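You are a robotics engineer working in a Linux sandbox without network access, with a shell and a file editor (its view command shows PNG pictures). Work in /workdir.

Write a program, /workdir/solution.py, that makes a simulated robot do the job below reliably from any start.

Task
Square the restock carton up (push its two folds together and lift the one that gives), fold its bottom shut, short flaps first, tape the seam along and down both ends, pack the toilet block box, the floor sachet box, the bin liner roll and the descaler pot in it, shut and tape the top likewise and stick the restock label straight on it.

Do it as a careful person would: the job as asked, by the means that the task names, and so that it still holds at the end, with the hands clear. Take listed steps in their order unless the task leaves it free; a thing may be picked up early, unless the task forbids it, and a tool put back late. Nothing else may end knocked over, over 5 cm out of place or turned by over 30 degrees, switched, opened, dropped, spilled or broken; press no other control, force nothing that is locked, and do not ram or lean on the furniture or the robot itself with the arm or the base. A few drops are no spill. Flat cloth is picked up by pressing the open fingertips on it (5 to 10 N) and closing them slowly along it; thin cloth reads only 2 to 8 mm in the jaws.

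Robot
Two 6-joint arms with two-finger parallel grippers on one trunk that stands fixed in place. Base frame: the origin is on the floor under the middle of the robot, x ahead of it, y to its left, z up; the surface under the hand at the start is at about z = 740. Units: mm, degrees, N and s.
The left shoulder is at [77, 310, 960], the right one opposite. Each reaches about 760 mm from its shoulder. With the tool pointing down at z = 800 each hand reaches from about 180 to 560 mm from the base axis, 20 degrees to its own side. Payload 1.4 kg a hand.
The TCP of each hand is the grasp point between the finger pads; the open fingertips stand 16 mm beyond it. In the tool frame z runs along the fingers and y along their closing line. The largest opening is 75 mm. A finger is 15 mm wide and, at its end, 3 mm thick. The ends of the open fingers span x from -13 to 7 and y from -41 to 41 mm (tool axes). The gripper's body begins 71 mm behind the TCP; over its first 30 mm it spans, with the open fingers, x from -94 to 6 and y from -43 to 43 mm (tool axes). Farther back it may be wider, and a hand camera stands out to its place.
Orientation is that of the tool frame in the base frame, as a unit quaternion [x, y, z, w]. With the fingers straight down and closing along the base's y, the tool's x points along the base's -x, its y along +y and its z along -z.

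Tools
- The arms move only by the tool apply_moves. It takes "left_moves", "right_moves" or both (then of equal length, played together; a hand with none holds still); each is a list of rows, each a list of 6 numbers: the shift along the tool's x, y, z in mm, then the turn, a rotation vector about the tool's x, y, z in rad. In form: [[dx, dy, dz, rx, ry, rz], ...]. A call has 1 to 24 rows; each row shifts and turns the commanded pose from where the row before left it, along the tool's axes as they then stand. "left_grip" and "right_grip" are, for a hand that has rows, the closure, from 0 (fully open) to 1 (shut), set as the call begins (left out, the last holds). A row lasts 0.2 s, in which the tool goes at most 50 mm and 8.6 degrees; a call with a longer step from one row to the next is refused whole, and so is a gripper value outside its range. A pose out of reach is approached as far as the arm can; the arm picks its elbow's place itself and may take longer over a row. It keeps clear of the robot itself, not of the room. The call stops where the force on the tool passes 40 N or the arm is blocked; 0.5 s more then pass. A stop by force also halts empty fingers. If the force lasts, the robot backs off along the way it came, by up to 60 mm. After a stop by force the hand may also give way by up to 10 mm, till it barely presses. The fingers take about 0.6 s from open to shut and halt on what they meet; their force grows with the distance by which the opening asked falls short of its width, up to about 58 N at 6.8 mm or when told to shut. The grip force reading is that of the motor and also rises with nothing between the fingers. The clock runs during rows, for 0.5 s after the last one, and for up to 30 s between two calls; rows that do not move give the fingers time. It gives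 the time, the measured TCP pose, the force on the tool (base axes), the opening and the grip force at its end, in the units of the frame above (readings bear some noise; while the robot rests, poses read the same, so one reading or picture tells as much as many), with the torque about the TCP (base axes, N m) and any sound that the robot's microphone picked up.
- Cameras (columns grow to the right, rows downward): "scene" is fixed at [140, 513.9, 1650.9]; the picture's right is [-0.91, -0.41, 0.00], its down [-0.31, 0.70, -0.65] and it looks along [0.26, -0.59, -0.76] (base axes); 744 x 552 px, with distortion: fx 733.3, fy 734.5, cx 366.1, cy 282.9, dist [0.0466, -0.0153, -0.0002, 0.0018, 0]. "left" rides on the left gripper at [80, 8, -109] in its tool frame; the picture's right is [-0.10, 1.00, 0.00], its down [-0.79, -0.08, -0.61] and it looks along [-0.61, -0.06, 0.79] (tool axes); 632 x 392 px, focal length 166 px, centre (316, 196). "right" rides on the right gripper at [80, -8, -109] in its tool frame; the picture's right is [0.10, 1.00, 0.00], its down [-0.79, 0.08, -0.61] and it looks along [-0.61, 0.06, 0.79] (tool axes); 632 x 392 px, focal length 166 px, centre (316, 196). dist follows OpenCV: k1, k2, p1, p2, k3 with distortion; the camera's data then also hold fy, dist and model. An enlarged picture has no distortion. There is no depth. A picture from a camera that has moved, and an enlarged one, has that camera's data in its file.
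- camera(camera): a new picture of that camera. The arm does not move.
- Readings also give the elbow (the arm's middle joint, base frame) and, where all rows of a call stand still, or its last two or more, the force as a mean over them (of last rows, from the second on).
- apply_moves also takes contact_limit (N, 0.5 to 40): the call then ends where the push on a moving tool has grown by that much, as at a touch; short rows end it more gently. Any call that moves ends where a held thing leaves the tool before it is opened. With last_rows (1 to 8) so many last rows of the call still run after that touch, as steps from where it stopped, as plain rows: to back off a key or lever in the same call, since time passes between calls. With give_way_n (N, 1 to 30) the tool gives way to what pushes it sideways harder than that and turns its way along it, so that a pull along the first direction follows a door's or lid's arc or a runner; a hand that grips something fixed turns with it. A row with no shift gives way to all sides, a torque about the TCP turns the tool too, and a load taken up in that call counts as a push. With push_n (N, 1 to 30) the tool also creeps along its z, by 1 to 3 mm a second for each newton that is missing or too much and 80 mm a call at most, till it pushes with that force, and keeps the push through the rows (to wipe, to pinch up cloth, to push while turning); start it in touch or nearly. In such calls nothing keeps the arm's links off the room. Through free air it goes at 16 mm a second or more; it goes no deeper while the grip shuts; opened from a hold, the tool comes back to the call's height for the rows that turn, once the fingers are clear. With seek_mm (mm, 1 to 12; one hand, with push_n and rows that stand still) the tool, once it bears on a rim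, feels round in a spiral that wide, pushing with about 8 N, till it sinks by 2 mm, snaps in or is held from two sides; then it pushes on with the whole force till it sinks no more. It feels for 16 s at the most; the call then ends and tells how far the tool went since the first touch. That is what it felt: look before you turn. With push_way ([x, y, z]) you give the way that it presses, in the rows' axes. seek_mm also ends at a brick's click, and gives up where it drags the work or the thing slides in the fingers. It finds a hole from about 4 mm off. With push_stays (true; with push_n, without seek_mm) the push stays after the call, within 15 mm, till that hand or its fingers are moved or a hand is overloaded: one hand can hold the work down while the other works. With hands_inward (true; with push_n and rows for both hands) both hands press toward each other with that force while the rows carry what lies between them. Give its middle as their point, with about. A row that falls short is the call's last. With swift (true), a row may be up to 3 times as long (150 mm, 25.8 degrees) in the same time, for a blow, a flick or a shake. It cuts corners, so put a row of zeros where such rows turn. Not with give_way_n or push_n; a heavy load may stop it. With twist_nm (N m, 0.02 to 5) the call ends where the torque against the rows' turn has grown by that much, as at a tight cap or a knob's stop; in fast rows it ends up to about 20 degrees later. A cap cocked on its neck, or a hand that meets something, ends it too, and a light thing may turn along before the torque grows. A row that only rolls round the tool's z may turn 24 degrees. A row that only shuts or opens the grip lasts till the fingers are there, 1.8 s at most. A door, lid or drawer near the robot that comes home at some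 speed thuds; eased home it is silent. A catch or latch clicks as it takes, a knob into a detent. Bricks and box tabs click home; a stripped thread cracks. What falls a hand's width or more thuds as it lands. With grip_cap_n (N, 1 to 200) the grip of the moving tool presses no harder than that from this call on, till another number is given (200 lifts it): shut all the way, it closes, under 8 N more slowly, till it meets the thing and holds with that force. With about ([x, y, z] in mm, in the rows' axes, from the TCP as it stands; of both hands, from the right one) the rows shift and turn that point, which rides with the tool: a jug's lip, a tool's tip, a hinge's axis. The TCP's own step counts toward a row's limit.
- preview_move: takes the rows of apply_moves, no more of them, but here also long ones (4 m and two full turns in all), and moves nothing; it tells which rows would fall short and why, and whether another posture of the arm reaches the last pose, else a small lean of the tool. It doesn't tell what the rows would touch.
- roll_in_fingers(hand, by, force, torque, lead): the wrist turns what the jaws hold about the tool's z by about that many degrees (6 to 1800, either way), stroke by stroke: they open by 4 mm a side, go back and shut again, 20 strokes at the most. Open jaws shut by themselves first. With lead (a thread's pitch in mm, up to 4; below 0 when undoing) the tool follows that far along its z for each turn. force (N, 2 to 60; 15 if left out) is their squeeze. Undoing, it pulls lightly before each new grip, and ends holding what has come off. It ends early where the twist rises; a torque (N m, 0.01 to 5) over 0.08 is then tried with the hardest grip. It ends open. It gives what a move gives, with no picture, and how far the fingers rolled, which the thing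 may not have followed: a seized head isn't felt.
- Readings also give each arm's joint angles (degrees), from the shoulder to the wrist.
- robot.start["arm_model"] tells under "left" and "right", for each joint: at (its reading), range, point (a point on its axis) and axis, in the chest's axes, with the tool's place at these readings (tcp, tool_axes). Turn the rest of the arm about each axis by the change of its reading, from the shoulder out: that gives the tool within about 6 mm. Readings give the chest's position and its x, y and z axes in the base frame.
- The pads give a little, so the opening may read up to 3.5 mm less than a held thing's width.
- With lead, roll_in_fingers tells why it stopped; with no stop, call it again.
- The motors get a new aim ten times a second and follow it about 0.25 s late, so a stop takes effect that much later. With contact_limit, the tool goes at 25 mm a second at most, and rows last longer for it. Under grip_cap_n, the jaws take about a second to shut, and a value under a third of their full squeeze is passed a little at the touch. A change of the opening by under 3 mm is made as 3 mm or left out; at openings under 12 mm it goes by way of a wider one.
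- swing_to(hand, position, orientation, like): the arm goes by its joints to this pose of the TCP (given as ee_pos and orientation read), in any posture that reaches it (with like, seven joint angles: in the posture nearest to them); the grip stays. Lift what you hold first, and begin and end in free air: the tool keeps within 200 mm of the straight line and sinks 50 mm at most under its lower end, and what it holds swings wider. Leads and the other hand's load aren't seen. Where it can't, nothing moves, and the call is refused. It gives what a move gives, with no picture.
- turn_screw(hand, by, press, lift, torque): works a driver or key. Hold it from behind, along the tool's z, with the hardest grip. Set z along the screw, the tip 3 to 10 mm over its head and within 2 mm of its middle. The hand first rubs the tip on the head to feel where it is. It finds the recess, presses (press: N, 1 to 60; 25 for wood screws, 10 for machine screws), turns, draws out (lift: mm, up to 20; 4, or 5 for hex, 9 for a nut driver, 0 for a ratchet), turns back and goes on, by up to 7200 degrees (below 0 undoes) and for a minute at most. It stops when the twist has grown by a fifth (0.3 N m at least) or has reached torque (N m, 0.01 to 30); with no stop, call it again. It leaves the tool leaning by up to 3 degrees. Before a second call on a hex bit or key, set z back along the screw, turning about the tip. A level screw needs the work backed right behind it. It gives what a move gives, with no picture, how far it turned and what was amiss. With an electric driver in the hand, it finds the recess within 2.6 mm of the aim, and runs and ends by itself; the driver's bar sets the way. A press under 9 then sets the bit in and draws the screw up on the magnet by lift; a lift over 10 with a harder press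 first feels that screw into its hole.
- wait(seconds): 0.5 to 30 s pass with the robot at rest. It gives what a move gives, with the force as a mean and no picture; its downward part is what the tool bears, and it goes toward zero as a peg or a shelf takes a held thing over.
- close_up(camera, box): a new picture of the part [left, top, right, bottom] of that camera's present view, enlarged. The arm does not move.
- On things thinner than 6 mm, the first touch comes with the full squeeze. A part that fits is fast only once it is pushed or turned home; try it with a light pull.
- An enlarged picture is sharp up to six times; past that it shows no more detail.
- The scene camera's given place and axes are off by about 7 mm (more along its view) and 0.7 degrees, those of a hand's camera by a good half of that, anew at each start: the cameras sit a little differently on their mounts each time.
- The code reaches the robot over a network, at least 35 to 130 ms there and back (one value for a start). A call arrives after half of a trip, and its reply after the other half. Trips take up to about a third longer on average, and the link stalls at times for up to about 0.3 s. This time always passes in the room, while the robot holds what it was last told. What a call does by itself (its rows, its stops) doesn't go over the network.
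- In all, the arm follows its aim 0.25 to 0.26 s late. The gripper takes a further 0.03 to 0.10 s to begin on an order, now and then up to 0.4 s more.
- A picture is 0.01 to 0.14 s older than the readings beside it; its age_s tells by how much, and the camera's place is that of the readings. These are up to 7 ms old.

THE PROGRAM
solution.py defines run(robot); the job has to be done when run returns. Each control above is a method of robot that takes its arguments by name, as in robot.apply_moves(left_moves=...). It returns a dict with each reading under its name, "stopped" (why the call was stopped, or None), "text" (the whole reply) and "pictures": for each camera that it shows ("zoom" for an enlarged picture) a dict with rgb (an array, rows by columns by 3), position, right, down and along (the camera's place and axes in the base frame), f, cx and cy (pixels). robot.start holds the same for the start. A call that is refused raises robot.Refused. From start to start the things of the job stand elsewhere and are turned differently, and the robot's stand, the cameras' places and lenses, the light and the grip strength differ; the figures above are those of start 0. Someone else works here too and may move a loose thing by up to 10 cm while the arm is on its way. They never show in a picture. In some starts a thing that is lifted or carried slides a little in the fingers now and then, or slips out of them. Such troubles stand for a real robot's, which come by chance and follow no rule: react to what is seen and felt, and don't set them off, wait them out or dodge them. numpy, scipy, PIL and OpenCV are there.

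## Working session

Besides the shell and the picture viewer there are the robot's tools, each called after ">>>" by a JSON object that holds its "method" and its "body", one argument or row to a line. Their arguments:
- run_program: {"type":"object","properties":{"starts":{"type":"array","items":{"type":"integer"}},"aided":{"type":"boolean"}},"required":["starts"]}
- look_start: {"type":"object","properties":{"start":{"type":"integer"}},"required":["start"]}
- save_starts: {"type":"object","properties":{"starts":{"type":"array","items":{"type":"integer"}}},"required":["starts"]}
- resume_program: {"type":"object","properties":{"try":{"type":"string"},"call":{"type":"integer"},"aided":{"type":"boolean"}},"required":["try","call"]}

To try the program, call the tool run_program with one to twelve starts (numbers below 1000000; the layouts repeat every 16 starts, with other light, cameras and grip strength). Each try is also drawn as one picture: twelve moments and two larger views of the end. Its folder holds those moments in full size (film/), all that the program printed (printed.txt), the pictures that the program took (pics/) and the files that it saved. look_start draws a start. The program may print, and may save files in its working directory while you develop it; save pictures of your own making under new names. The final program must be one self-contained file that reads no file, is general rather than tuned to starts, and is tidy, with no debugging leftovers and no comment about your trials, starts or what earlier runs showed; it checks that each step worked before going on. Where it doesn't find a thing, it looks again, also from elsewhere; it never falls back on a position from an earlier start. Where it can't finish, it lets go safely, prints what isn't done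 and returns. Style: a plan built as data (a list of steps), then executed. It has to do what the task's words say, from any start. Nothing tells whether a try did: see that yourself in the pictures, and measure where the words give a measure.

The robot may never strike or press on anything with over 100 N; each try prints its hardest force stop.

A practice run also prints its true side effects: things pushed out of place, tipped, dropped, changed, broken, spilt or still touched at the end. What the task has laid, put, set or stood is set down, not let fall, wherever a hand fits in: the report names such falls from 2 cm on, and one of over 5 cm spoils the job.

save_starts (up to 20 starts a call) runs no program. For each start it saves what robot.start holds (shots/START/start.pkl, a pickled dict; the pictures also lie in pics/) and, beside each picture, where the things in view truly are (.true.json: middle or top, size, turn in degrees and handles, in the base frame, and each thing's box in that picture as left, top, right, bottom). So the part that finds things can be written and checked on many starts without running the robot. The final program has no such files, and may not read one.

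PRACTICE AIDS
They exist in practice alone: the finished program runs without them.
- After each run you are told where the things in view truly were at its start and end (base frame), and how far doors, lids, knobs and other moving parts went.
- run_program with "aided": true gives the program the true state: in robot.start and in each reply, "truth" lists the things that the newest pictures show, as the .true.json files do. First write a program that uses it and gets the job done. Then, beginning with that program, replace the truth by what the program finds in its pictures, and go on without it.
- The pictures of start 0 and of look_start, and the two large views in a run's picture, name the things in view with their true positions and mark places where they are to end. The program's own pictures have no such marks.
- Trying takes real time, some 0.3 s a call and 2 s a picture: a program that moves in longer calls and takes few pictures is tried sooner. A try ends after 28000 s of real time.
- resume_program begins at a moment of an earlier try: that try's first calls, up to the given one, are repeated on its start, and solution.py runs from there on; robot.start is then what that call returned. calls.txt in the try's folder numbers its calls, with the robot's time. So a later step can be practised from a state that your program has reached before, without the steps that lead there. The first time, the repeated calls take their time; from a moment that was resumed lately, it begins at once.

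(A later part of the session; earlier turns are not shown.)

```bash
cd /workdir; sed -n 245,530p job.py
```

```text
        self.park(left)
        self.watch('pressed', 600, flat[:3, 3] + 80 * UP)
        self.go(right, shifted(arc(np.arange(95, 141, 5), 18), -10 * along), push=-5 * UP, mm=10)
        self.watch('over', 600, flat[:3, 3] + 80 * UP)
        self.go(right, shifted(arc(np.arange(135, 84, -5), 18), -10 * along), push=-2 * UP, mm=15)
        self.go(right, [shifted(right.aim, 25 * UP - 8 * along), shifted(right.aim, 55 * UP - 50 * along)], push=NONE, mm=12)
        right.point = TIP
        self.box = shifted(self.box, -30 * along)
        self.look('carton', 50, 15)

    def stand_up(self, height, turn):
        """Tip the carton, which lies open toward the robot, upright by its upper long flap."""
        arm, start, goal = self.right, self.box, self.facing(self.station, height, turn)
        if start[2, 2] > 0.5:
            return
        edge = np.array([0, WIDE / 2 + 2, TABLE - goal[2, 3]])
        here = pose(place(start, edge), start[:3, :3])
        there = pose(place(goal, edge), goal[:3, :3] @ spin([1, 0, 0], -90))
        pivots = np.array([here] * 4 + [shifted(here, 22 * UP), shifted(there, 22 * UP)] + [there] * 5)
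        skew, flip = grid(np.arange(-45, 46, 15), [1, -1])
        corners = np.transpose(grid([-122, 122], [-87], [edge[2], 50]))
        plans = []
        for tip, top in zip(*grid([28, 36, 45], [62, 70, 80, 90])):
            angles = np.r_[0, 0, tip / 2, tip, tip, 50, 50, top, (top + 90) / 2, 90, 90]
            boxes = pivots @ pose(NONE, spin([1, 0, 0], angles), edge)
            loose = spin([-1, 0, 0], angles - angles.clip(tip, top))
            jaws = loose @ (spin([0, 1, 0], skew) @ axes(-UP, flip[:, None] * [1, 0, 0]))[:, None]
            tracks = boxes @ pose([-WIDE / 2 * cos(self.form.corner), -WIDE / 2, RIM[3] + 62], jaws)
            tracks[:, [0, -1]] = tracks[:, [0, -1]] @ pose(-55 * UP)
            scores = arm.rate(tracks, [[*TRUNK, *self.room(), *self.shape(T)[:-2]] for T in boxes], arm.hand(50))
            scores = np.minimum(scores, 0.5 + clearance(place(boxes, corners), 0, self.room()[1:]).min() / 30)
            merit = np.where(scores > 0, scores.clip(None, 0.8) - np.abs(skew) / 200 + (tip + top) / 150, scores - 9)
            plans.append((merit.max(), tracks[merit.argmax()], top))
        merit, track, top = max(plans, key=lambda plan: plan[0])
        self.note('stand up', 'right', 'score', merit, 'top', top, 'z', track[0, :3, 2].round(1))
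        if merit < -1:
            raise Failed('the right hand cannot reach to stand the carton up')
        self.park(self.left)
        self.reach(arm, track[0], 60)
        track[:5] = self.confirm('carton', [arm]) @ track[:5]
        self.go(arm, track[1:4], mm=11)
        self.pinch(arm)
        self.watch('pinched')
        self.maybe = [(goal, self.form)]
        self.go(arm, track[4:7], mm=15, deg=4)
        self.go(arm, track[7], mm=10, deg=3)
        self.watch('tipped')
        self.go(arm, arm.aim, width=18)
        self.go(arm, track[8:10], mm=10)
        self.go(arm, arm.aim, width=44)
        self.go(arm, shifted(track[10], 10 * UP), mm=14)
        self.box, self.maybe = goal, [(goal @ pose(edge, spin([1, 0, 0], -90), edge), self.form)]
        self.look('carton', 40, 15)
        if self.box[2, 2] < 0.5:
            raise Failed('the carton has fallen back')

    def turn_over(self):
        """Clamp the carton's end walls with the pads of two fingers, close to the near side so that its weight
        helps, give it a quarter turn and set it down on its side."""
        if self.box[2, 2] < 0.5:
            return
        goal = self.facing(self.station + [30, 0], self.box[2, 3], TURNING)
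        if self.astray(goal):
            self.move_carton(goal)
        start, form, axis = self.box @ pose(NONE, spin([1, 0, 0], 180)), Form(lower=SHUT), np.array([0, -56, 9])
        roll, height, part = np.transpose([(0, 127, 0)] * 3 + [(6, 160, 0.1), (22, 194, 0.2), (45, 210, 0.2), (68, 202, 0.2),
                                                              (84, 174, 0.2)] + [(90, 141, 1)] * 3)
        spots = place(start, axis) + part[:, None] * (goal[:3, 3] - place(start, axis))
        path = pose(np.c_[spots[:, :2], TABLE + height], spin(start[:3, 0], roll) @ start[:3, :3], axis)
        tracks, ways = {}, {}
        for arm in self.arms:
            points, ways[arm] = self.beside(path, axis + [arm.side * (LONG / 2 + 2), 0, 0], [-arm.side, 0, 0])
            facing = STANCES[:, :, 1] @ ways[arm][0]
            most, k = grid([55, 68, 84], np.flatnonzero(np.abs(facing) > 0.62))
            turns = spin(start[:3, 0], np.minimum(roll, most[:, None])) @ STANCES[k, None]
            pads = TIP - np.outer(np.sign(facing[k]), [0, 37, 0])
            clear = pose(points - 14 * ways[arm], turns, pads[:, None])
            track = self.best(arm, clear, [carton(T, form) for T in path], arm.hand(74), 'turn the carton', most / 100)
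            tracks[arm] = shifted(track, 14 * ways[arm])
            self.note(ways[arm][0] @ track[0, :3, :3], np.degrees(np.linalg.norm(step(track[0], track[-1])[3:])))
        self.maybe = [(path[-1], form)]
        self.clamp(tracks, ways, 10, 74)
        self.maybe, self.box, self.form = [(self.box, self.form)], path[-1], form
        self.watch('set down')
        self.look('carton', 50, 15)
        if self.box[2, 2] > 0.5:
            raise Failed('the carton has not turned')


class Closing(Opening):
    """Folding and taping the upper end of the carton."""

    def flap_point(self, k, angles, radii, along, out=5):
        """Points just outside (or inside) an upper flap at these angles, and the ways in which a finger presses there."""
        frames = self.box @ flap_frame(k, angles) @ pose(np.stack(np.broadcast_arrays(out, along, radii), -1))
        return frames[:, :3, 3], -np.sign(out) * frames[:, :3, 0]

    def taping_pose(self):
        return self.facing(np.array([max(self.station[0], STATION[0]), self.station[1]]), self.box[2, 3], TAPING)

    def bears(self, arm, what):
        """Check that a hand which presses on the flaps has come down to the carton's top, and no farther."""
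        self.note('bears', arm.name, place(np.linalg.inv(self.box), arm.tip) - TOP * UP)
        if not -22 < arm.tip[2] - self.box[2, 3] - TOP < 22:
            raise Failed(f'{what} not lie flat')

    def pinch_track(self, k, angles, others, boxes=None):
        """Poses in which the left hand holds the end of a long flap at these angles; first and last stand back."""
        side, boxes = 1 if k == 2 else -1, np.array([self.box] * len(angles)) if boxes is None else boxes
        skew, flip = grid(np.arange(30, 91, 5), [1, -1])
        jaws = pose([0, -100 * side, 64], spin([side, 0, 0], skew) @ axes(-UP, flip[:, None] * [0, 1, 0]))
        tracks = boxes @ flap_frame(k, np.array(angles)) @ jaws[:, None]
        tracks[:, [0, -1]] = tracks[:, [0, -1]] @ pose(-50 * UP)
        shapes = [self.shape(T, upper=(90, 90, *self.form.upper[2:])) for T in boxes]
        shapes = [shape[:3 * k + 1] + shape[3 * k + 2:] + more for shape, more in zip(shapes, others)]
        return self.best(self.left, tracks, shapes, self.left.hand(24, 20), 'hold a long flap')

    def astride(self, faces, shapes, gape):
        """Bring each hand, with open jaws, over its flap. Returns the tracks in which the pad of one finger, which does
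        not slip as its back would, follows the points on that flap's face; and the ways in which the pads press."""
        room, faces, plans = [[*TRUNK, *self.room(), *shape] for shape in shapes], dict(zip(self.arms, faces)), []
        for order in (self.arms, self.arms[::-1]):
            others, tracks, scores = [block(self.box, (300, 300, 2000), [-160 * order[0].side, 0, 0])] * len(room), {}, []
            for arm in order:
                points, ways = faces[arm]
                facing = STANCES[:, :, 1] @ ways[0]
                liking = 6 * (ways @ STANCES[:, :, 2].T).clip(None, 0.2) + 3 * np.abs(facing) - 1e5 * (np.abs(facing) < 0.6)
                tracks[arm], score = arm.stroke(points, [near + [other] for near, other in zip(room, others)], arm.hand(gape, 30),
                                                liking, TIP - np.outer(np.sign(facing), [0, gape / 2, 0]))
                others = [arm.body(T, gape, 40) for T in tracks[arm]]
                scores.append(score)
            plans.append((min(scores), tracks))
        score, tracks = max(plans, key=lambda plan: plan[0])
        self.note('astride', 'both', 'score', score, *[(faces[arm][1][k] @ tracks[arm][k, :3, :3] * 10).round() for arm in self.arms for k in (2, -1)])
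        if score < -0.4:
            raise Failed('the hands cannot reach the flaps')
        self.gather([tracks[arm][0] for arm in self.arms], (gape, gape))
        moved = self.confirm('carton')
        return {arm: moved @ tracks[arm] for arm in self.arms}, {arm: ways for arm, (_, ways) in faces.items()}

    def spread(self):
        """Bend both long flaps outward at once, so that they are out of the way of the short ones and of the goods.
        On a further try, each in turn gets the longer lever."""
        lean, angles = self.form.upper, np.array([21, 21, 2, -12, -23, -34, -45])
        if lean[0] > 30 or lean[2] < 0 and not self.attempt:
            return
        self.restore(PACKING)
        levers = (68, 68) if not self.attempt else (74, 52) if self.attempt % 2 else (52, 74)
        faces = [self.flap_point(k, angles, np.r_[115, [lever] * 6], 5 - 0.7 * (90 - self.form.corner), -2) for k, lever in zip((2, 3), levers)]
        tracks, ways = self.astride(faces, [self.shape(upper=(*lean[:2], a, a)) for a in angles.clip(None, 0)], 66)
        self.reform(upper=(*lean[:2], SPREAD, SPREAD))
        self.move(tracks, {arm: way * np.interp(-angles, [0, 15], [0, 6 + min(self.attempt, 2)])[:, None] for arm, way in ways.items()}, mm=8)
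        self.watch('spread')
        self.move({arm: [track[2], track[1], shifted(track[0], 10 * ways[arm][2] + 15 * UP)] for arm, track in tracks.items()},
                  dict.fromkeys(self.arms, np.zeros((3, 3))), mm=12)
        self.watch('free')

    def fold_short(self):
        """Bend both short flaps in at once, so far that they spring back to lie nearly flat. The pads
        press a little toward the sharper corners, which brings a skewed carton square."""
        left, right = self.arms
        if min(self.form.upper[:2]) > 50:
            return
        self.restore(FOLDING)
        angles, long = np.r_[-8, -8, np.linspace(0, 120, 10)], self.form.upper[2:]
        radii, along = np.r_[115, np.interp(angles[1:], [45, 120], [68, 60])], np.interp(self.form.corner, [60, 85, 90], [24, 10, 0])
        shapes = [self.shape(upper=(*[max(a, 0) + 8] * 2, 0, 0), corner=90) for a in angles]
        tracks, ways = self.astride([self.flap_point(k, angles, radii, along, 2) for k in (0, 1)], shapes, 36)
        forces = np.interp(angles, [0, 15, 60, 100], [0, 3.5, 7, 5])[:, None]
        self.maybe = [(self.box, self.form._replace(upper=(68, 68, *long), corner=90))]
        for part in (slice(5), slice(5, None)):
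            self.move({arm: track[part] for arm, track in tracks.items()}, {arm: (way * forces)[part] for arm, way in ways.items()}, mm=8)
            self.watch('short in')
            lags = [(place(arm.aim, TIP) - arm.tip) @ way[part][-1] for arm, way in ways.items()]
            self.note('lag', np.array(lags))
            if max(lags) > 40 or sum(lags) > (60 if part.start else 24):
                raise Failed('a short flap is caught')
        self.form = self.maybe.pop()[1]
        self.move({arm: shifted(arm.aim, 75 * UP + 10 * arm.side * self.box[:3, 0]) for arm in self.arms}, dict.fromkeys(self.arms, NONE), mm=15)
        self.watch('free')
        before = self.box
        self.look('carton')
        if abs(step(before, self.box)[0]) > 32:
            self.expect((0, 68, *long), (68, 0, *long))
            raise Failed('a short flap has pushed the carton away')

    def bend_near(self):
        """Hold both short flaps down with the right hand while the left bends the near flap over them
        and draws the carton round by it."""
        left, right = self.arms
        if self.form.upper[2] > 35:
            return
        self.restore(FOLDING)
        goal, box = self.taping_pose(), self.box
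        head, lean = np.arange(-20, 21, 5), self.form.upper[2]
        bar = pose(place(box, [56, -15, RIM[0] + 2]), leaning(heading(box[:3, 0]) + head, 39, 180), TIP)
        bar = self.best(right, shifted(bar[:, None], np.outer([50, 0], UP)), [self.shape(upper=(115, 115, 0, -60))] * 2,
                        right.hand(0, 20), 'hold the short flaps', -np.abs(head) / 20)
        boxes = np.array([box] * 6 + [between(box, goal, 0.5)] + [goal] * 3)
        track = self.pinch_track(2, [lean, lean, 20, 38, 66, 38, 38, 38, 57, 57], [[right.body(bar[1], 0)]] * 4 + [[]] * 6, boxes)
        self.gather([track[0], bar[0]], (50, 0))
        self.go(left, track[1], mm=15)
        self.pinch(left)
        self.go(left, track[1], push=-7 * UP)
        self.go(right, bar[1], push=-3 * UP, mm=8)
        self.watch('barred')
        self.expect((76, 76, 22, self.form.upper[3]), (88, 88, 55, self.form.upper[3]))
        self.go(left, track[2:4], push=-6 * UP, mm=6, deg=3)
        self.go(right, shifted(bar[1] @ pose(-20 * UP), 80 * UP), push=NONE, mm=12)
        self.go(left, track[4], push=-5 * UP, mm=6, deg=3)
        self.form = self.maybe.pop()[1]
        self.watch('bent')
        self.go(left, track[5], push=NONE, mm=8, deg=4)
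        self.box, self.maybe = goal, [(box, self.form)]
        self.go(left, track[6:8], mm=10, deg=3)
        self.go(left, track[8], push=-5 * UP, mm=6, deg=3)
        self.watch('turned')
        self.look('carton', 40, 20, [right])

    def shut_near(self):
        """Press the near flap shut with the right hand, once the carton stands as taping needs it."""
        left, right = self.arms
        goal = self.taping_pose()
        self.note('off goal', step(goal, self.box) * [1, 1, 1, 57, 57, 57])
        if self.astray(goal) or self.aside()[1] < 0.25:
            self.let_go()
            self.move_carton(goal)
        angles = np.r_[30, 45, 57, 70, 80, 90]
        points, ways = self.flap_point(2, angles, 64, 70)
        forces = ways * np.array([0, 0, 3, 5, 6, 9])[:, None]
        shapes = [self.shape(upper=(90, 90, max(a, 55) + 8, self.form.upper[3])) + [left.body()] for a in angles]
        shapes[-1].append(left.body(self.shutting([])[-1], 44))
        track = self.stroke(right, points, shapes, right.hand(0, 20), 'fold a long flap')
        self.reach(right, track[0], 0)
        self.go(right, track[1:3], push=forces[1:3], mm=8)
        if left.push.any():
            self.go(left, left.aim, push=NONE, width=30)
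            self.go(left, left.aim @ pose(-50 * UP), mm=12)
        self.go(right, track[3:], push=forces[3:], mm=8)
        self.watch('near shut')
        self.bears(right, 'the near flap does')
        self.reform(upper=(90, 90, 90, self.form.upper[3]))
        self.look('carton', arms=[left])

    def bend_far(self):
        """Bend the far flap in with the left hand, far enough to stay leaning."""
        left, right = self.arms
        lean = self.form.upper[3]
        if lean > 0:
            return
        track = self.pinch_track(3, [lean, lean, 25, 50, 70, 50, 30, 30], [[right.body()]] * 8)
        self.reach(left, track[0], 50)
        self.go(left, track[1], mm=15)
        self.pinch(left)
        self.expect((88, 88, 55, 28))
        self.go(left, track[2:5], push=np.outer([-5, -5, -5], UP), mm=6, deg=3)
        self.form, self.maybe = self.form._replace(upper=(90, 90, 90, 28)), []
        self.watch('bent')
        self.go(left, track[5:7], push=NONE, mm=8, deg=4)
        self.go(left, left.aim, width=30)
        self.go(left, track[7], mm=12)

    def shutting(self, others):
        """The track in which the open left hand comes down astride the far flap and shuts it with the outer finger."""
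        points, ways = self.flap_point(3, np.r_[8, 8, 30, 45, 60, 75, 90], np.r_[105, [64] * 6], 85)
        points += np.outer([33, 33, 22, 22, 22, 22, 22], self.box[:3, 1]) + 2 * ways
        tilt, flip = grid(np.arange(0, 61, 10), [0, 180])
        tracks = pose(points, leaning(heading(self.box[:3, 0]) + 180, tilt, flip)[:, None], TIP)
        return self.best(self.left, tracks, [self.shape(upper=SHUT) + others] * 7, self.left.hand(44, 25), 'hold the flaps')

    def shut_far(self):
        """Shut the far flap with the left hand, which then bears on both sides of the seam."""
        left, right = self.arms
        track, ways = self.shutting([right.body()]), self.flap_point(3, np.arange(30, 91, 15), 64, 85)[1]
        self.reach(left, track[0], 66)
        self.go(left, track[1], mm=12)
        self.go(left, track[2:], push=ways * np.array([0, 2.5, 5, 6.5, 10])[:, None], width=44, mm=8)
        self.move({left: left.aim, right: right.aim}, {left: -15 * UP, right: NONE})
        self.go(right, shifted(right.aim, 40 * UP), mm=12)
        self.watch('held')
        self.bears(left, 'the long flaps do')
        self.reform(upper=SHUT)
        self.expect((90, 90, 90, 28), (90, 90, 90, -20))
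        self.look('carton', arms=[right])
        if self.form.upper != SHUT:
            raise Failed('the far flap still stands up')
```

```bash
cd /workdir; sed -n 1,330p scene.py
```

```text
from carton import *
from contextlib import contextmanager, suppress


class Scene(Sight):
    """The robot with what it knows of the things on the table."""

    def __init__(self, robot):
        super().__init__(robot)
        self.at, self.packed, self.homes, self.lost = {}, {}, {}, set()
        self.station = self.held = self.label = self.flat = None
        self.form, self.maybe, self.attempt, self.slips = Form(), [], 0, 0     # maybe: other poses and forms that the carton may be in

    @property
    def box(self):
        return self.at['carton']

    @box.setter
    def box(self, T):
        self.at['carton'] = T

    @property
    def gun_home(self):
        return self.homes.get('tape gun', self.at.get('tape gun'))

    def reform(self, **changes):
        self.form = self.form._replace(**changes)

    def room(self, *but):
        """The table and all things on it but the opened carton and those named, as obstacles."""
        return [FLOOR] + [block(T @ pose(NONE, spin([1, 0, 0], slant)), size, centre) for name, T in self.at.items()
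                          if name not in but for size, centre, slant in SOLIDS.get(name, ())]

    @contextmanager
    def without(self, *names):
        """Plan as if these things were not on the table."""
        aside = {name: self.at.pop(name) for name in names if name in self.at}
        try:
            yield
        finally:
            self.at.update(aside)

    def shape(self, T=None, **changes):
        """The opened carton as obstacles, as it is or elsewhere and otherwise."""
        return carton(self.box if T is None else T, self.form._replace(**changes)) if 'carton' in self.at else []

    def expect(self, *uppers):
        """Bear in mind that the carton's upper flaps may stand in any of these ways."""
        self.maybe = [(self.box, self.form._replace(upper=upper)) for upper in uppers]

    def locate(self, name, views, reach, swing):
        """Fit a thing to the views, near where it is thought to be; False if they do not bear it out.
        The best fit of a narrow search has to be the better, as the thing may be elsewhere."""
        others = self.room(name)[1:]
        if name == 'carton':
            fits = [(*carton_model(T, variant).fit(views, T, reach, swing, others), form._replace(corner=variant.corner))
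                    for T, form in [(self.box, self.form), *self.maybe] for variant in variants(form, reach)]
        else:
            fits = [(*MODELS[name].fit(views, self.at[name], reach, swing * (name != 'descaler pot'), others + self.shape()), self.form)]
        T, (colours, edges), _, form = max(fits, key=lambda fit: fit[2] - max(82 - fit[3].corner, 0) / 300)
        self.sighted(name, views, T, np.r_[colours, edges])
        sure = 0.45 if name in GOODS else 0.3 if name != 'carton' else 0.21 if T[2, 2] > 0.5 else 0.26
        good = colours > (0.55 if name in GOODS else 0.35) and edges > (sure if np.max(reach) < 100 else 0.15 + sure / 8)
        if good:
            self.at[name], self.form, self.maybe = T, form, self.maybe * (name != 'carton')
        return good

    def outline(self, name):
        return place(self.at[name], (carton_model(self.box, self.form) if name == 'carton' else MODELS[name]).edges[::3])

    def peer(self, points, far, margin, screens, rays, arms=None):
        """Bring a camera to see some points along a line that is not among the rays, and add that line to them."""
        plans = {arm: self.lookout(arm, points, far, self.room() + self.shape(), screens, rays) for arm in arms or self.arms}
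        arm = max(plans, key=lambda arm: plans[arm][2])
        if plans[arm][2] > -5:
            rays.append(plans[arm][1])
            self.reach(arm, plans[arm][0])
        return self.glance(points, margin)

    def look(self, name, reach=30, swing=12, arms=None):
        """Bring a camera to a thing and find it; if need be from other sides and farther afield. Returns the views."""
        rays, views = [], []
        for wider in ((120, 30), (130, 45), (170, 90), (0, 0)):
            points = self.outline(name)
            far = 150 + 0.55 * np.ptp(points, axis=0).max() + 0.5 * reach
            views = views[-2:] + self.peer(points, far, reach, [] if name == 'carton' else self.shape(), rays, arms)
            if views and self.locate(name, views, reach, swing):
                return views
            reach, swing = np.maximum((reach, swing), wider)
        raise Failed(f'the {name} is not to be found')

    def confirm(self, name, arms=None):
        """Glance at a thing from where the hands are; if that leaves a doubt, go and look, and come back.
        Returns the small motion by which the thing is off its former place."""
        before, points, aims = self.at[name], self.outline(name), {arm: arm.aim for arm in self.arms}
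        views, form = self.glance(points, arms=arms), self.form
        if views and self.locate(name, views, 14, 6):
            if name == 'carton':        # seen from so near, it shows too few edges to place it anew
                self.box, self.form = before, form
        else:
            self.look(name, *((35, 12) if name == 'carton' else (110, 30, arms)))
            if np.linalg.norm(place(self.at[name] @ np.linalg.inv(before), points) - points, axis=1).mean() > 18:
                raise Failed(f'the {name} was not where it had been')
            for arm, aim in aims.items():
                if not np.allclose(arm.aim, aim):
                    self.reach(arm, aim)
        return self.at[name] @ np.linalg.inv(before)

    @staticmethod
    def shows(views, points, colour):
        """The share of this colour among the points, as far as the views have them in sight."""
        hits = known = 0
        for view in views:
            where = view.pixels(points)[None]
            sighted = cv2.remap(view.open, where, None, cv2.INTER_NEAREST) > 0
            hits += (sighted & (cv2.remap(view.colours, where, None, cv2.INTER_NEAREST) == list(COLOURS).index(colour))).sum()
            known += sighted.sum()
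        return hits / max(known, len(points) / 4)

    def take_stock(self):
        """Calibrate the arms and find all things."""
        self.at = {}
        views = self.survey()
        for name, (middle, turn, reach, swing) in SEARCH.items():
            self.at[name] = pose(np.array(middle), spin(UP, turn))
            if not self.locate(name, views[::2] if name in GOODS else views, reach, swing):
                self.look(name, max(reach), swing)

    def best(self, arm, tracks, obstacles, hand, what, liking=0):
        """The track with the most room, of candidates (N, K, 4, 4) with a list of obstacles for each moment."""
        scores = arm.rate(tracks, [[*TRUNK, *self.room(), *more] for more in obstacles], hand)
        k = np.argmax(np.where(scores > 0, scores + liking, scores - 9))
        self.note(what, arm.name, 'score', scores[k], 'room', arm.joints(tracks[k])[1].min().round(), 'z', tracks[k, 0, :3, 2].round(1))
        if scores[k] <= 0:
            raise Failed(f'the {arm.name} hand cannot reach to {what}')
        return tracks[k]

    def stroke(self, arm, points, obstacles, hand, what, liking=0):
        track, score = arm.stroke(points, [[*TRUNK, *self.room(), *more] for more in obstacles], hand, liking)
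        self.note(what, arm.name, 'score', score, 'z', track[0, :3, 2].round(1), track[-1, :3, 2].round(1))
        if score <= 0:
            raise Failed(f'the {arm.name} hand cannot reach to {what}')
        return track

    def reach(self, arm, goal, width=None):
        """Go to a pose; first draw clear if the jaws have no room to open."""
        obstacles = self.room() + self.shape()
        if width and width > arm.width + 5 and arm.gap(arm.q, arm.hand(width), obstacles) < 12:
            self.withdraw(arm, 18, width)
        self.travel(arm, goal, obstacles, width)

    def gather(self, goals, widths):
        """Bring both hands to their poses, the left one first."""
        if clearance(*self.right.spheres(self.right.q, self.right.hand()), [self.left.body(goals[0])]) < 60:
            self.park(self.right)
        for arm, goal, width in zip(self.arms, goals, widths):
            self.reach(arm, goal, width)

    def withdraw(self, arm, want=35, width=None):
        """Draw a hand back and up from what it is close to."""
        ways = unit([way for way in np.transpose(grid([-1, 0, 1], [-1, 0, 1], [0, 1, 3])) if way.any()])
        turns = np.r_[[np.eye(3)], spin(np.r_[np.eye(3), -np.eye(3)], np.full(6, 4))]
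        obstacles, track = [*TRUNK, *self.room(), *self.shape(), self.other(arm).body()], [arm.aim]
        for _ in range(14):
            poses = pose(track[-1][:3, 3] + 18 * ways[:, None], turns @ track[-1][:3, :3]).reshape(-1, 4, 4)
            q, room = arm.joints(poses)
            gaps = arm.gap(q, np.r_[arm.hand(), arm.hand(width)], obstacles)
            merit = gaps + 3 * (room - 8).clip(None, 0) + np.repeat(7 * ways @ (UP - track[-1][:3, 2]), len(turns))
            track.append(poses[np.argmax(merit + np.tile(np.eye(len(turns))[0], len(ways)) * 2)])
            if gaps[merit.argmax()] > want:
                break
        self.go(arm, track[1:], push=NONE, mm=18)

    def park(self, arm):
        if arm.side * arm.tip[1] < 380 or arm.tip[2] < 950:
            self.reach(arm, pose([300, 450 * arm.side, 1000], leaning(20 * arm.side, 15, 0)))

    def clear(self):
        """Park both hands; the one first that is not held in by the other."""
        try:
            self.park(self.left)
        except Failed:
            self.park(self.right)
            self.park(self.left)
        self.park(self.right)

    def settle(self, arm, point):
        """Make up for the joints' friction, till the tool's working point is at this place."""
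        for _ in range(2):
            miss = point - arm.working
            if np.abs(miss).max() > 0.8:
                self.go(arm, shifted(arm.aim, miss.clip(-6, 6)))

    def pinch(self, arm):
        self.go(arm, arm.aim, width=0)
        if not 1 < arm.width < 7:
            raise Failed('the flap is not in the jaws')

    def astray(self, goal, slack=48):
        return np.linalg.norm(step(goal, self.box) * [1, 1, 0, 0, 0, 200]) > slack

    def restore(self, turn):
        """If the open carton has strayed from its station, draw it back by one of its long flaps."""
        goal = self.facing(self.station, self.box[2, 3], turn)
        if not self.astray(goal, 65):
            return
        boxes = np.array([between(self.box, goal, t) for t in (0, 0, 1 / 3, 2 / 3, 1, 1)])
        k, along, skew, flip = grid([2, 3], [-80, -40, 0, 40, 80], np.arange(-60, 61, 15), [1, -1])
        flaps = np.array([flap_frame(k, angle) for k, angle in enumerate(self.form.upper)])
        tracks = boxes @ (flaps[k] @ pose(np.c_[0 * k, along, 0 * k + 60], spin([1, 0, 0], skew) @ axes(-UP, np.outer(flip, [0, 1, 0]))))[:, None]
        tracks[:, [0, -1]] = tracks[:, [0, -1]] @ pose(-60 * UP)
        room = [[*TRUNK, *self.room(), *self.shape(T)[:7], *self.shape(T)[8:10]] for T in boxes]
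        scores = {arm: arm.rate(tracks, room, arm.hand(60)).clip(None, 1) for arm in self.arms}
        liking = -np.abs(along) / 300 - np.abs(skew) / 300
        arm = max(self.arms, key=lambda arm: (scores[arm] + liking).max())
        track = self.best(arm, tracks, room, arm.hand(60), 'draw the carton back', liking)
        self.park(self.other(arm))
        self.reach(arm, track[0], 60)
        self.go(arm, track[1], mm=11)
        self.pinch(arm)
        self.maybe = [(goal, self.form)]
        self.go(arm, track[2:5], mm=9, deg=3)
        self.box, self.maybe = goal, []
        self.watch('drawn')
        self.go(arm, arm.aim, width=50)
        self.go(arm, track[5], mm=14)
        self.look('carton', 40, 15)

    def inside(self, points):
        """How far points lie inside the table's edges."""
        return (TABLE_TOP - np.abs(place(np.linalg.inv(self.at['table']), points)[..., :2])).min(-1)

    def facing(self, spot, height, turn):
        """The upright carton at a spot, its seam turned this far from the line to the right shoulder."""
        return pose([*spot[:2], height], spin(UP, heading(spot[:2] - np.array([60, -300])) + turn))


class Carrying(Scene):
    """Picking things up and setting them down."""

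    @staticmethod
    def grips(name):
        """Poses of the tool, in a thing's frame, in which the jaws take it by its sides, and how handy they are."""
        if name == 'tape gun':
            lean, flip = grid(np.arange(15, 51, 7), [1, -1])
            return np.array([gun_grip(-200, *pair) for pair in zip(lean, flip)]), -lean / 300
        length, width, height = GOODS[name].size
        offsets, turns = (np.linspace(-1, 1, 5), [0, 180]) if length > width else ([0], np.arange(0, 360, 20))
        cants = [-20, 0, 20] if name == 'bin liner roll' else [0]
        along, lean, cant, turn = grid(np.multiply(offsets, 0.35 * (length - width)), np.arange(-48, 49, 8), cants, turns)
        points = np.c_[along, 0 * along, height / 2 - 12 + np.abs(cant) / 10]
        R = spin(UP, turn) @ spin([1, 0, 0], cant) @ leaning(0, lean, 0)
        return pose(points, R), -np.abs(along) / 80 - np.abs(lean) / 300 - np.abs(cant) / 100

    def on_table(self, arm, name, spots, grips, more=()):
        """Scores of coming down on a thing at these spots in these grips."""
        down = (spots[:, None] @ grips).reshape(-1, 4, 4)
        return arm.rate(np.stack([shifted(down, 60 * UP), down], 1), [[*TRUNK, *self.room(name), *(more or self.shape())]] * 2,
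                        arm.hand(LOADS[name].width + 22)).reshape(len(spots), -1)

    def free_spots(self, name, xs, ys, turns, keep_out):
        """Poses in which a thing could lie on the table, clear of all else."""
        x, y, turn = grid(xs, ys, turns)
        spots = pose(np.c_[x, y, 0 * x + self.at[name][2, 3]], spin(UP, turn))[np.hypot(x - 60, np.abs(y) - 300) < 660]
        balls = LOADS[name].balls
        body = place(spots, balls[:, :3])
        clear = clearance(body, balls[:, 3], self.room(name)[1:] + self.shape()) > 28
        return spots[clear & (clearance(body, balls[:, 3], keep_out) > 5) & ((self.inside(body) - balls[:, 3]).min(1) > 10)]

    def transfer(self, name, spots, worth, arms):
        """The best way to bring a thing to one of these spots: its score, the arm, the grip and the spot."""
        grips, liking = self.grips(name)
        order = np.argsort(-worth)[:80]
        ways = [(-1, None, None, None)]
        for arm in arms if len(spots) else ():
            picks = self.on_table(arm, name, self.at[name][None], grips)[0]
            ks = np.argsort(-picks.clip(None, 1) - liking)[:24]
            both = np.minimum(self.on_table(arm, name, spots[order], grips[ks]), picks[ks]).clip(None, 1)
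            least = np.minimum(both, worth[order, None])
            i, k = np.unravel_index(np.argmax(least + (both + worth[order, None]) / 4 + liking[ks]), both.shape)
            ways.append((least[i, k], arm, grips[ks[k]], spots[order[i]]))
        return max(ways, key=lambda way: way[0])

    def hold(self, name, arm, grip, origin):
        """Take note of what a hand holds, and how."""
        load, inside = LOADS[name], np.linalg.inv(grip)
        arm.held, arm.weight = np.c_[place(inside, load.balls[:, :3]), load.balls[:, 3]], (load.weight, place(inside, load.middle))
        self.held = name, arm, grip, origin

    def grasp(self, name, arm, grip):
        load = LOADS[name]
        self.reach(arm, shifted(self.at[name] @ grip, 65 * UP), min(load.width + 34, 75))
        self.confirm(name, [arm])
        down = self.at[name] @ grip
        self.homes.setdefault(name, self.at[name])
        self.go(arm, [shifted(down, 45 * UP), down], width=min(load.width + 24, 75), mm=12)
        if arm.tip[2] > place(down, TIP)[2] + 14:
            raise Failed(f'the jaws do not get down round the {name}')
        self.go(arm, down, width=0, grip_cap_n=load.squeeze)
        self.watch('gripped', 400, self.at[name][:3, 3])
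        if abs(arm.width - load.width + 2) > 6:
            self.go(arm, down, width=min(load.width + 24, 75), grip_cap_n=200)
            raise Failed(f'the {name} is not in the jaws')
        self.hold(name, arm, grip, self.at.pop(name))

    def fetch(self, name, arm, grip):
        self.grasp(name, arm, grip)
        self.go(arm, shifted(arm.aim, 60 * UP), mm=15)

    def lower(self, way, opening=24, dodges=()):
        """Lower the held thing along tool poses, let it go and draw back the same way.
        If it lands too high, try again with the last poses shifted by each dodge; with
        no dodges, ease the grip, so that a thing which has tilted in the jaws can right itself."""
        name, arm, grip, _ = self.held
        self.go(arm, way[:-1], mm=23)
        for dodge in (*dodges, None):
            self.go(arm, way[-1], mm=9)
            self.watch('lowered', 400, way[-1][:3, 3])
            if not dodges and arm.now[2, 3] > way[-1][2, 3] + 12:
                self.go(arm, [way[-1]] * 6, width=0, grip_cap_n=7)
                self.watch('eased', 400, way[-1][:3, 3])
            if arm.now[2, 3] < way[-1][2, 3] + (16 if dodges else 26):
                break
            if dodge is None:
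                self.go(arm, way[-1], width=0, grip_cap_n=LOADS[name].squeeze)
                self.go(arm, way[-2::-1], mm=23)
                raise Failed(f'something is in the way of the {name}')
            self.go(arm, way[:-5:-1], mm=15)
            way = np.r_[way[:-4], shifted(way[-4:], dodge)]
            self.go(arm, way[-4:-1], mm=12)
```

```bash
cd /workdir; sed -n 331,551p scene.py
```

```text
        arm.held, arm.weight, arm.point = NOTHING, (0.0, NONE), TIP
        self.go(arm, way[-1])
        self.go(arm, way[-1], width=min(LOADS[name].width + opening, 75), grip_cap_n=200)
        self.at[name], self.held = way[-1] @ np.linalg.inv(grip), None
        self.go(arm, way[-2::-1], mm=23)

    def set_down(self, spot=None):
        """Set the held thing on the table, if no spot is given where it was taken from."""
        name, arm, grip, origin = self.held
        way = shifted((origin if spot is None else spot) @ grip, np.outer([65, 25, 0], UP))
        self.reach(arm, way[0])
        self.lower(way, 38 if name == 'tape gun' else 24)

    def carry(self, name, score, arm, grip, spot):
        self.note('carry', name, 'score', score, *(() if arm is None else (arm.name, spot[:2, 3].round(), round(heading(spot[:3, 0])))))
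        if score <= 0:
            raise Failed(f'there is no place to put the {name}')
        self.park(self.other(arm))
        self.fetch(name, arm, grip)
        self.set_down(spot)

    def in_carton(self, arm, name, grips, box):
        """For each grip, the best tool pose in which a good comes to rest at its place in the carton, and its score."""
        (_, width, height), _, (x, y), turns = GOODS[name]
        turn, cant, inward = grid(turns, [12, 18, 24, 30] if y < 0 else [-4, 0, 4, 8], [0, 7])
        foot = np.c_[x - np.sign(x) * inward, y + 0 * cant, INSIDE + np.abs(sin(cant)) * width / 2]
        spots = box @ pose(foot, spin([1, 0, 0], cant * np.sign(y)) @ spin(UP, turn), -UP * height / 2)
        down = spots[:, None] @ grips
        obstacles = [*TRUNK, *self.room(name, 'flat carton'), *carton(box, NARROWEST)]
        scores = arm.rate(down.reshape(-1, 1, 4, 4), [obstacles], arm.hand(width + 6)).reshape(len(spots), -1)
        best = (scores.clip(None, 1.3) - cant[:, None] / 100 - inward[:, None] / 25).argmax(0), np.arange(len(grips))
        return down[best], scores[best]

    def way_in(self, arm, name, grip, down):
        """Tool poses that lead a good down between the flaps, as far from them as can be, and their score."""
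        load = LOADS[name]
        hand = np.r_[arm.hand(load.width + 6), np.c_[place(np.linalg.inv(grip), load.balls[:, :3]), load.balls[:, 3] - 4]]
        blocks, wide = carton(self.box, NARROWEST), carton(self.box, WIDEST)
        obstacles = [[*TRUNK, *self.room(name)[1:], *blocks[::3], *blocks[1::3], *wide[7::3]]]
        nudges = np.transpose(grid([-9, 0, 9], [-6, 0, 6], [21], [-0.09, 0, 0.09], [-0.09, 0, 0.09], [0]))
        R, effort = self.box[:3, :3], np.count_nonzero(nudges, axis=1) / 60
        shifts, turns = nudges[:, :3] @ R.T, R @ motion(nudges)[:, :3, :3] @ R.T
        ways = [(0, [down], 9)]
        for k in range(11):
            picks = np.flatnonzero(~nudges[:, 0].astype(bool) | (k > 1))
            poses = np.concatenate([pose(way[0][:3, 3] + shifts[picks], turns[picks] @ way[0][:3, :3]) for _, way, _ in ways])
            scores = arm.rate(poses[:, None], obstacles, hand).reshape(len(ways), -1)
            costs = [[way[0]] for way in ways] + 4 * np.exp(-2 * scores.clip(None, 1.6)) + effort[picks]
            order = np.argsort(costs, axis=None)
            order = order[np.sort(np.unique(poses[order].reshape(-1, 16).round(1), axis=0, return_index=True)[1])[:12]]
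            ways = [(costs.flat[i], [poses[i], *ways[i // len(picks)][1]], min(ways[i // len(picks)][2], scores.flat[i])) for i in order]
        return np.array(ways[0][1]), ways[0][2]

    def staging(self, name, box, keep_out, interim=-1.0):
        """The best way to bring a good to a free spot from where one hand can put it in the carton.
        A spot from where it can merely be taken again is worth `interim`."""
        grips, (length, width, _) = self.grips(name)[0], GOODS[name].size
        spots = self.free_spots(name, np.arange(-55, 640, 45), np.arange(-815, 420, 45), np.arange(0, 180 if length > width else 1, 20), keep_out)
        worth, standing = np.full(len(spots), -1.0), carton(box, WIDEST)
        for arm in self.arms if len(spots) else ():
            scores = self.in_carton(arm, name, grips, box)[1].clip(interim)
            ks = np.argsort(-scores - RANDOM.uniform(0, 0.01, len(scores)))[:18]
            worth = np.maximum(worth, np.minimum(self.on_table(arm, name, spots, grips[ks], standing), scores[ks]).max(1))
        return self.transfer(name, spots, worth - np.linalg.norm(spots[:, :3, 3] - self.at[name][:3, 3], axis=1) / 9000, self.arms)

    def intrusion(self, name, keep_out):
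        balls = LOADS[name].balls
        return -clearance(place(self.at[name], balls[:, :3]), balls[:, 3], keep_out)

    def make_way(self, name):
        """Move the other good that is most in the way of taking this one or of handing it over. False if none can be."""
        others = [other for other in GOODS if other in self.at and other != name]
        with self.without(*others):
            spot = self.staging(name, self.box, [])[3]
        keep_out = [(np.array([T[:3, 3] for T in (spot, self.at[name]) if T is not None]), np.array([105.0]))]
        for other in sorted(others, key=lambda other: -self.intrusion(other, keep_out)):
            way = self.staging(other, self.box, keep_out, 0.45) if self.intrusion(other, keep_out) > 0 else (0,)
            if way[0] > 0.1:
                self.carry(other, *way)
                return True
        return False

    def packing(self, name):
        """The best way to bring a good straight into the carton: its score, the arm, the grip and the track."""
        grips, liking = self.grips(name)
        options, ways = [], [(0, None, None, None)]
        for arm in self.arms:
            downs, scores = self.in_carton(arm, name, grips, self.box)
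            picks = self.on_table(arm, name, self.at[name][None], grips)[0]
            scores = np.where(picks > 0.1, np.minimum(scores, picks + 0.2), -1)
            options += [(scores[k] + liking[k], scores[k], arm, grips[k], downs[k]) for k in np.argsort(-scores - liking)[:4]]
        for _, score, arm, grip, down in sorted(options, key=lambda option: -option[0])[:4]:
            if score > 0:
                track, free = self.way_in(arm, name, grip, down)
                ways.append((min(score, free + 0.3) + free / 10, arm, grip, track))
        return max(ways, key=lambda way: way[0])

    def pack(self, name):
        """Put a good in the carton. If no hand can do that well, first bring it to a spot where the other
        hand takes over, or clear its neighbours away."""
        if self.within(name):
            return self.tick_off(name)
        self.restore(PACKING)
        for tries_left in range(5, -1, -1):
            score, arm, grip, track = self.packing(name)
            if score > 0.45 or not tries_left:
                break
            detour = self.staging(name, self.box, [])
            if detour[0] > max(score + 0.1, 0.3) or not self.make_way(name):
                if detour[0] < score + 0.05:
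                    break
                self.carry(name, *detour)
        self.note('pack', name, 'score', score, arm and arm.name)
        if score <= 0:
            raise Failed(f'no hand can bring the {name} into the carton')
        self.park(self.other(arm))
        self.fetch(name, arm, grip)
        self.reach(arm, track[0])
        along, across = self.box[:3, :2].T * np.sign(GOODS[name].slot)[:, None]
        far = GOODS[name].slot[1] < 0
        self.lower(self.confirm('carton', [arm]) @ track, 20 if far else 7, [6 * along - 8 * across] if far else [11 * across, 8 * along + 8 * across])
        self.watch('packed')
        self.tick_off(name)

    def within(self, name):
        return (np.abs(place(np.linalg.inv(self.box), self.at[name][:3, 3])[:2]) < (LONG / 2, WIDE / 2)).all()

    def tick_off(self, name):
        """See that a good lies in the carton. If it does not show there, seek it on the table."""
        x, y = grid(np.arange(-48, 49, 6), np.arange(-30, 31, 6))
        points = place(self.box, np.c_[GOODS[name].slot + np.c_[x, y], 0 * x + INSIDE + 38])
        rays = []
        for _ in range(3):
            views = self.peer(points, 310, 120, self.shape(), rays)
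            share = self.shows(views, points, GOODS[name].colour)
            self.note('in carton', name, share)
            if share > 0.02:
                break
        else:
            self.at[name] = pose([*self.at[name][:2, 3], TABLE + GOODS[name].size[2] / 2])
            with suppress(Failed):
                self.look(name, 220, 180)
            if not self.within(name):
                raise Failed(f'the {name} has not come into the carton')
        self.packed[name] = self.at.pop(name)
        if not (views and self.locate('carton', views, 20, 8)):
            self.look('carton')

    def gun_readying(self):
        """The best way to lay the tape gun so that the right hand can take it in the grip that it needs for taping."""
        name, right = 'tape gun', self.right
        spots = self.free_spots(name, np.arange(300, 720, 30), np.arange(-720, -300, 30), np.arange(-20, 90, 10), self.keep_out(45))
        worth = self.on_table(right, name, spots, TAPING_GRIP[None])[:, 0].clip(None, 1) if len(spots) else np.zeros(0)
        worth -= np.linalg.norm(place(spots, GUN_MIDDLE) - place(self.gun_home, GUN_MIDDLE), axis=1) / 600
        return self.transfer(name, spots, worth, [right])

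    def ready_gun(self):
        if self.on_table(self.right, 'tape gun', self.at['tape gun'][None], TAPING_GRIP[None]).max() < 0.6:
            self.carry('tape gun', *self.gun_readying())

    def return_gun(self):
        name = 'tape gun'
        if np.linalg.norm(place(self.at[name], GUN[:, :3]) - place(self.gun_home, GUN[:, :3]), axis=1).max() > 25:
            self.carry(name, *self.transfer(name, self.gun_home[None], np.ones(1), [self.right]))

    def keep_out(self, more=0):
        """The room that the carton needs about its station."""
        return [(np.array([[*self.station, TABLE + 20]]), np.array([195.0 + more]))]

    def let_go(self):
        """Stop pushing, let go of the carton, put back what is held, and draw both hands clear."""
        self.take(self.robot.wait(seconds=1.5))
        if self.held and self.held[1].width < LOADS[self.held[0]].width - 12:
            name, arm, grip, origin = self.held
            T = arm.now @ np.linalg.inv(grip)
            self.at[name], self.held = pose([*T[:2, 3], origin[2, 3]], spin(UP, heading(T[:3, 0]))), None
            arm.held, arm.weight = NOTHING, (0.0, NONE)
            self.lost.add(name)
        for arm in self.arms:
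            keeps = self.held and arm is self.held[1] or self.label and arm is self.label[0]
            self.go(arm, arm.now, push=NONE, mm=12, **{} if keeps else dict(width=min(arm.width + 20, 75), grip_cap_n=200))
            arm.point = TIP
        if self.form.upper[2] > 60 and not self.form.taped:
            self.reform(upper=tuple(np.minimum(self.form.upper, (88, 88, 60, 50))))
        for arm in self.arms:
            self.withdraw(arm)
            self.realign(arm)
        if self.held:
            self.park(self.other(self.held[1]))
            self.set_down()
        self.clear()

    def find_carton(self):
        """Look for the carton; until its flaps hold it square, it may have fallen flat again."""
        try:
            for name in {'carton', 'flat carton'} & set(self.at):
                self.look(name, 50, 20)
        except Failed:
            if 'carton' not in self.at or self.form.corner == 90:
                raise
            box, self.at['flat carton'] = self.at.pop('carton'), self.flat
            try:
                self.look('flat carton', 200, 60)
            except Failed:
                self.box, self.flat = box, self.at.pop('flat carton')
                raise
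            self.form = Form()

    def recover(self):
        """After a failure: let go, and look where things are now."""
        for _ in range(3):
            try:
                self.let_go()
                for name in sorted(self.lost):
                    self.look(name, 130, 180)
                    self.lost.remove(name)
                self.find_carton()
                return
            except (Failed, self.robot.Refused) as trouble:
                print(f'While letting go: {trouble}.')
                self.trouble(trouble)
```

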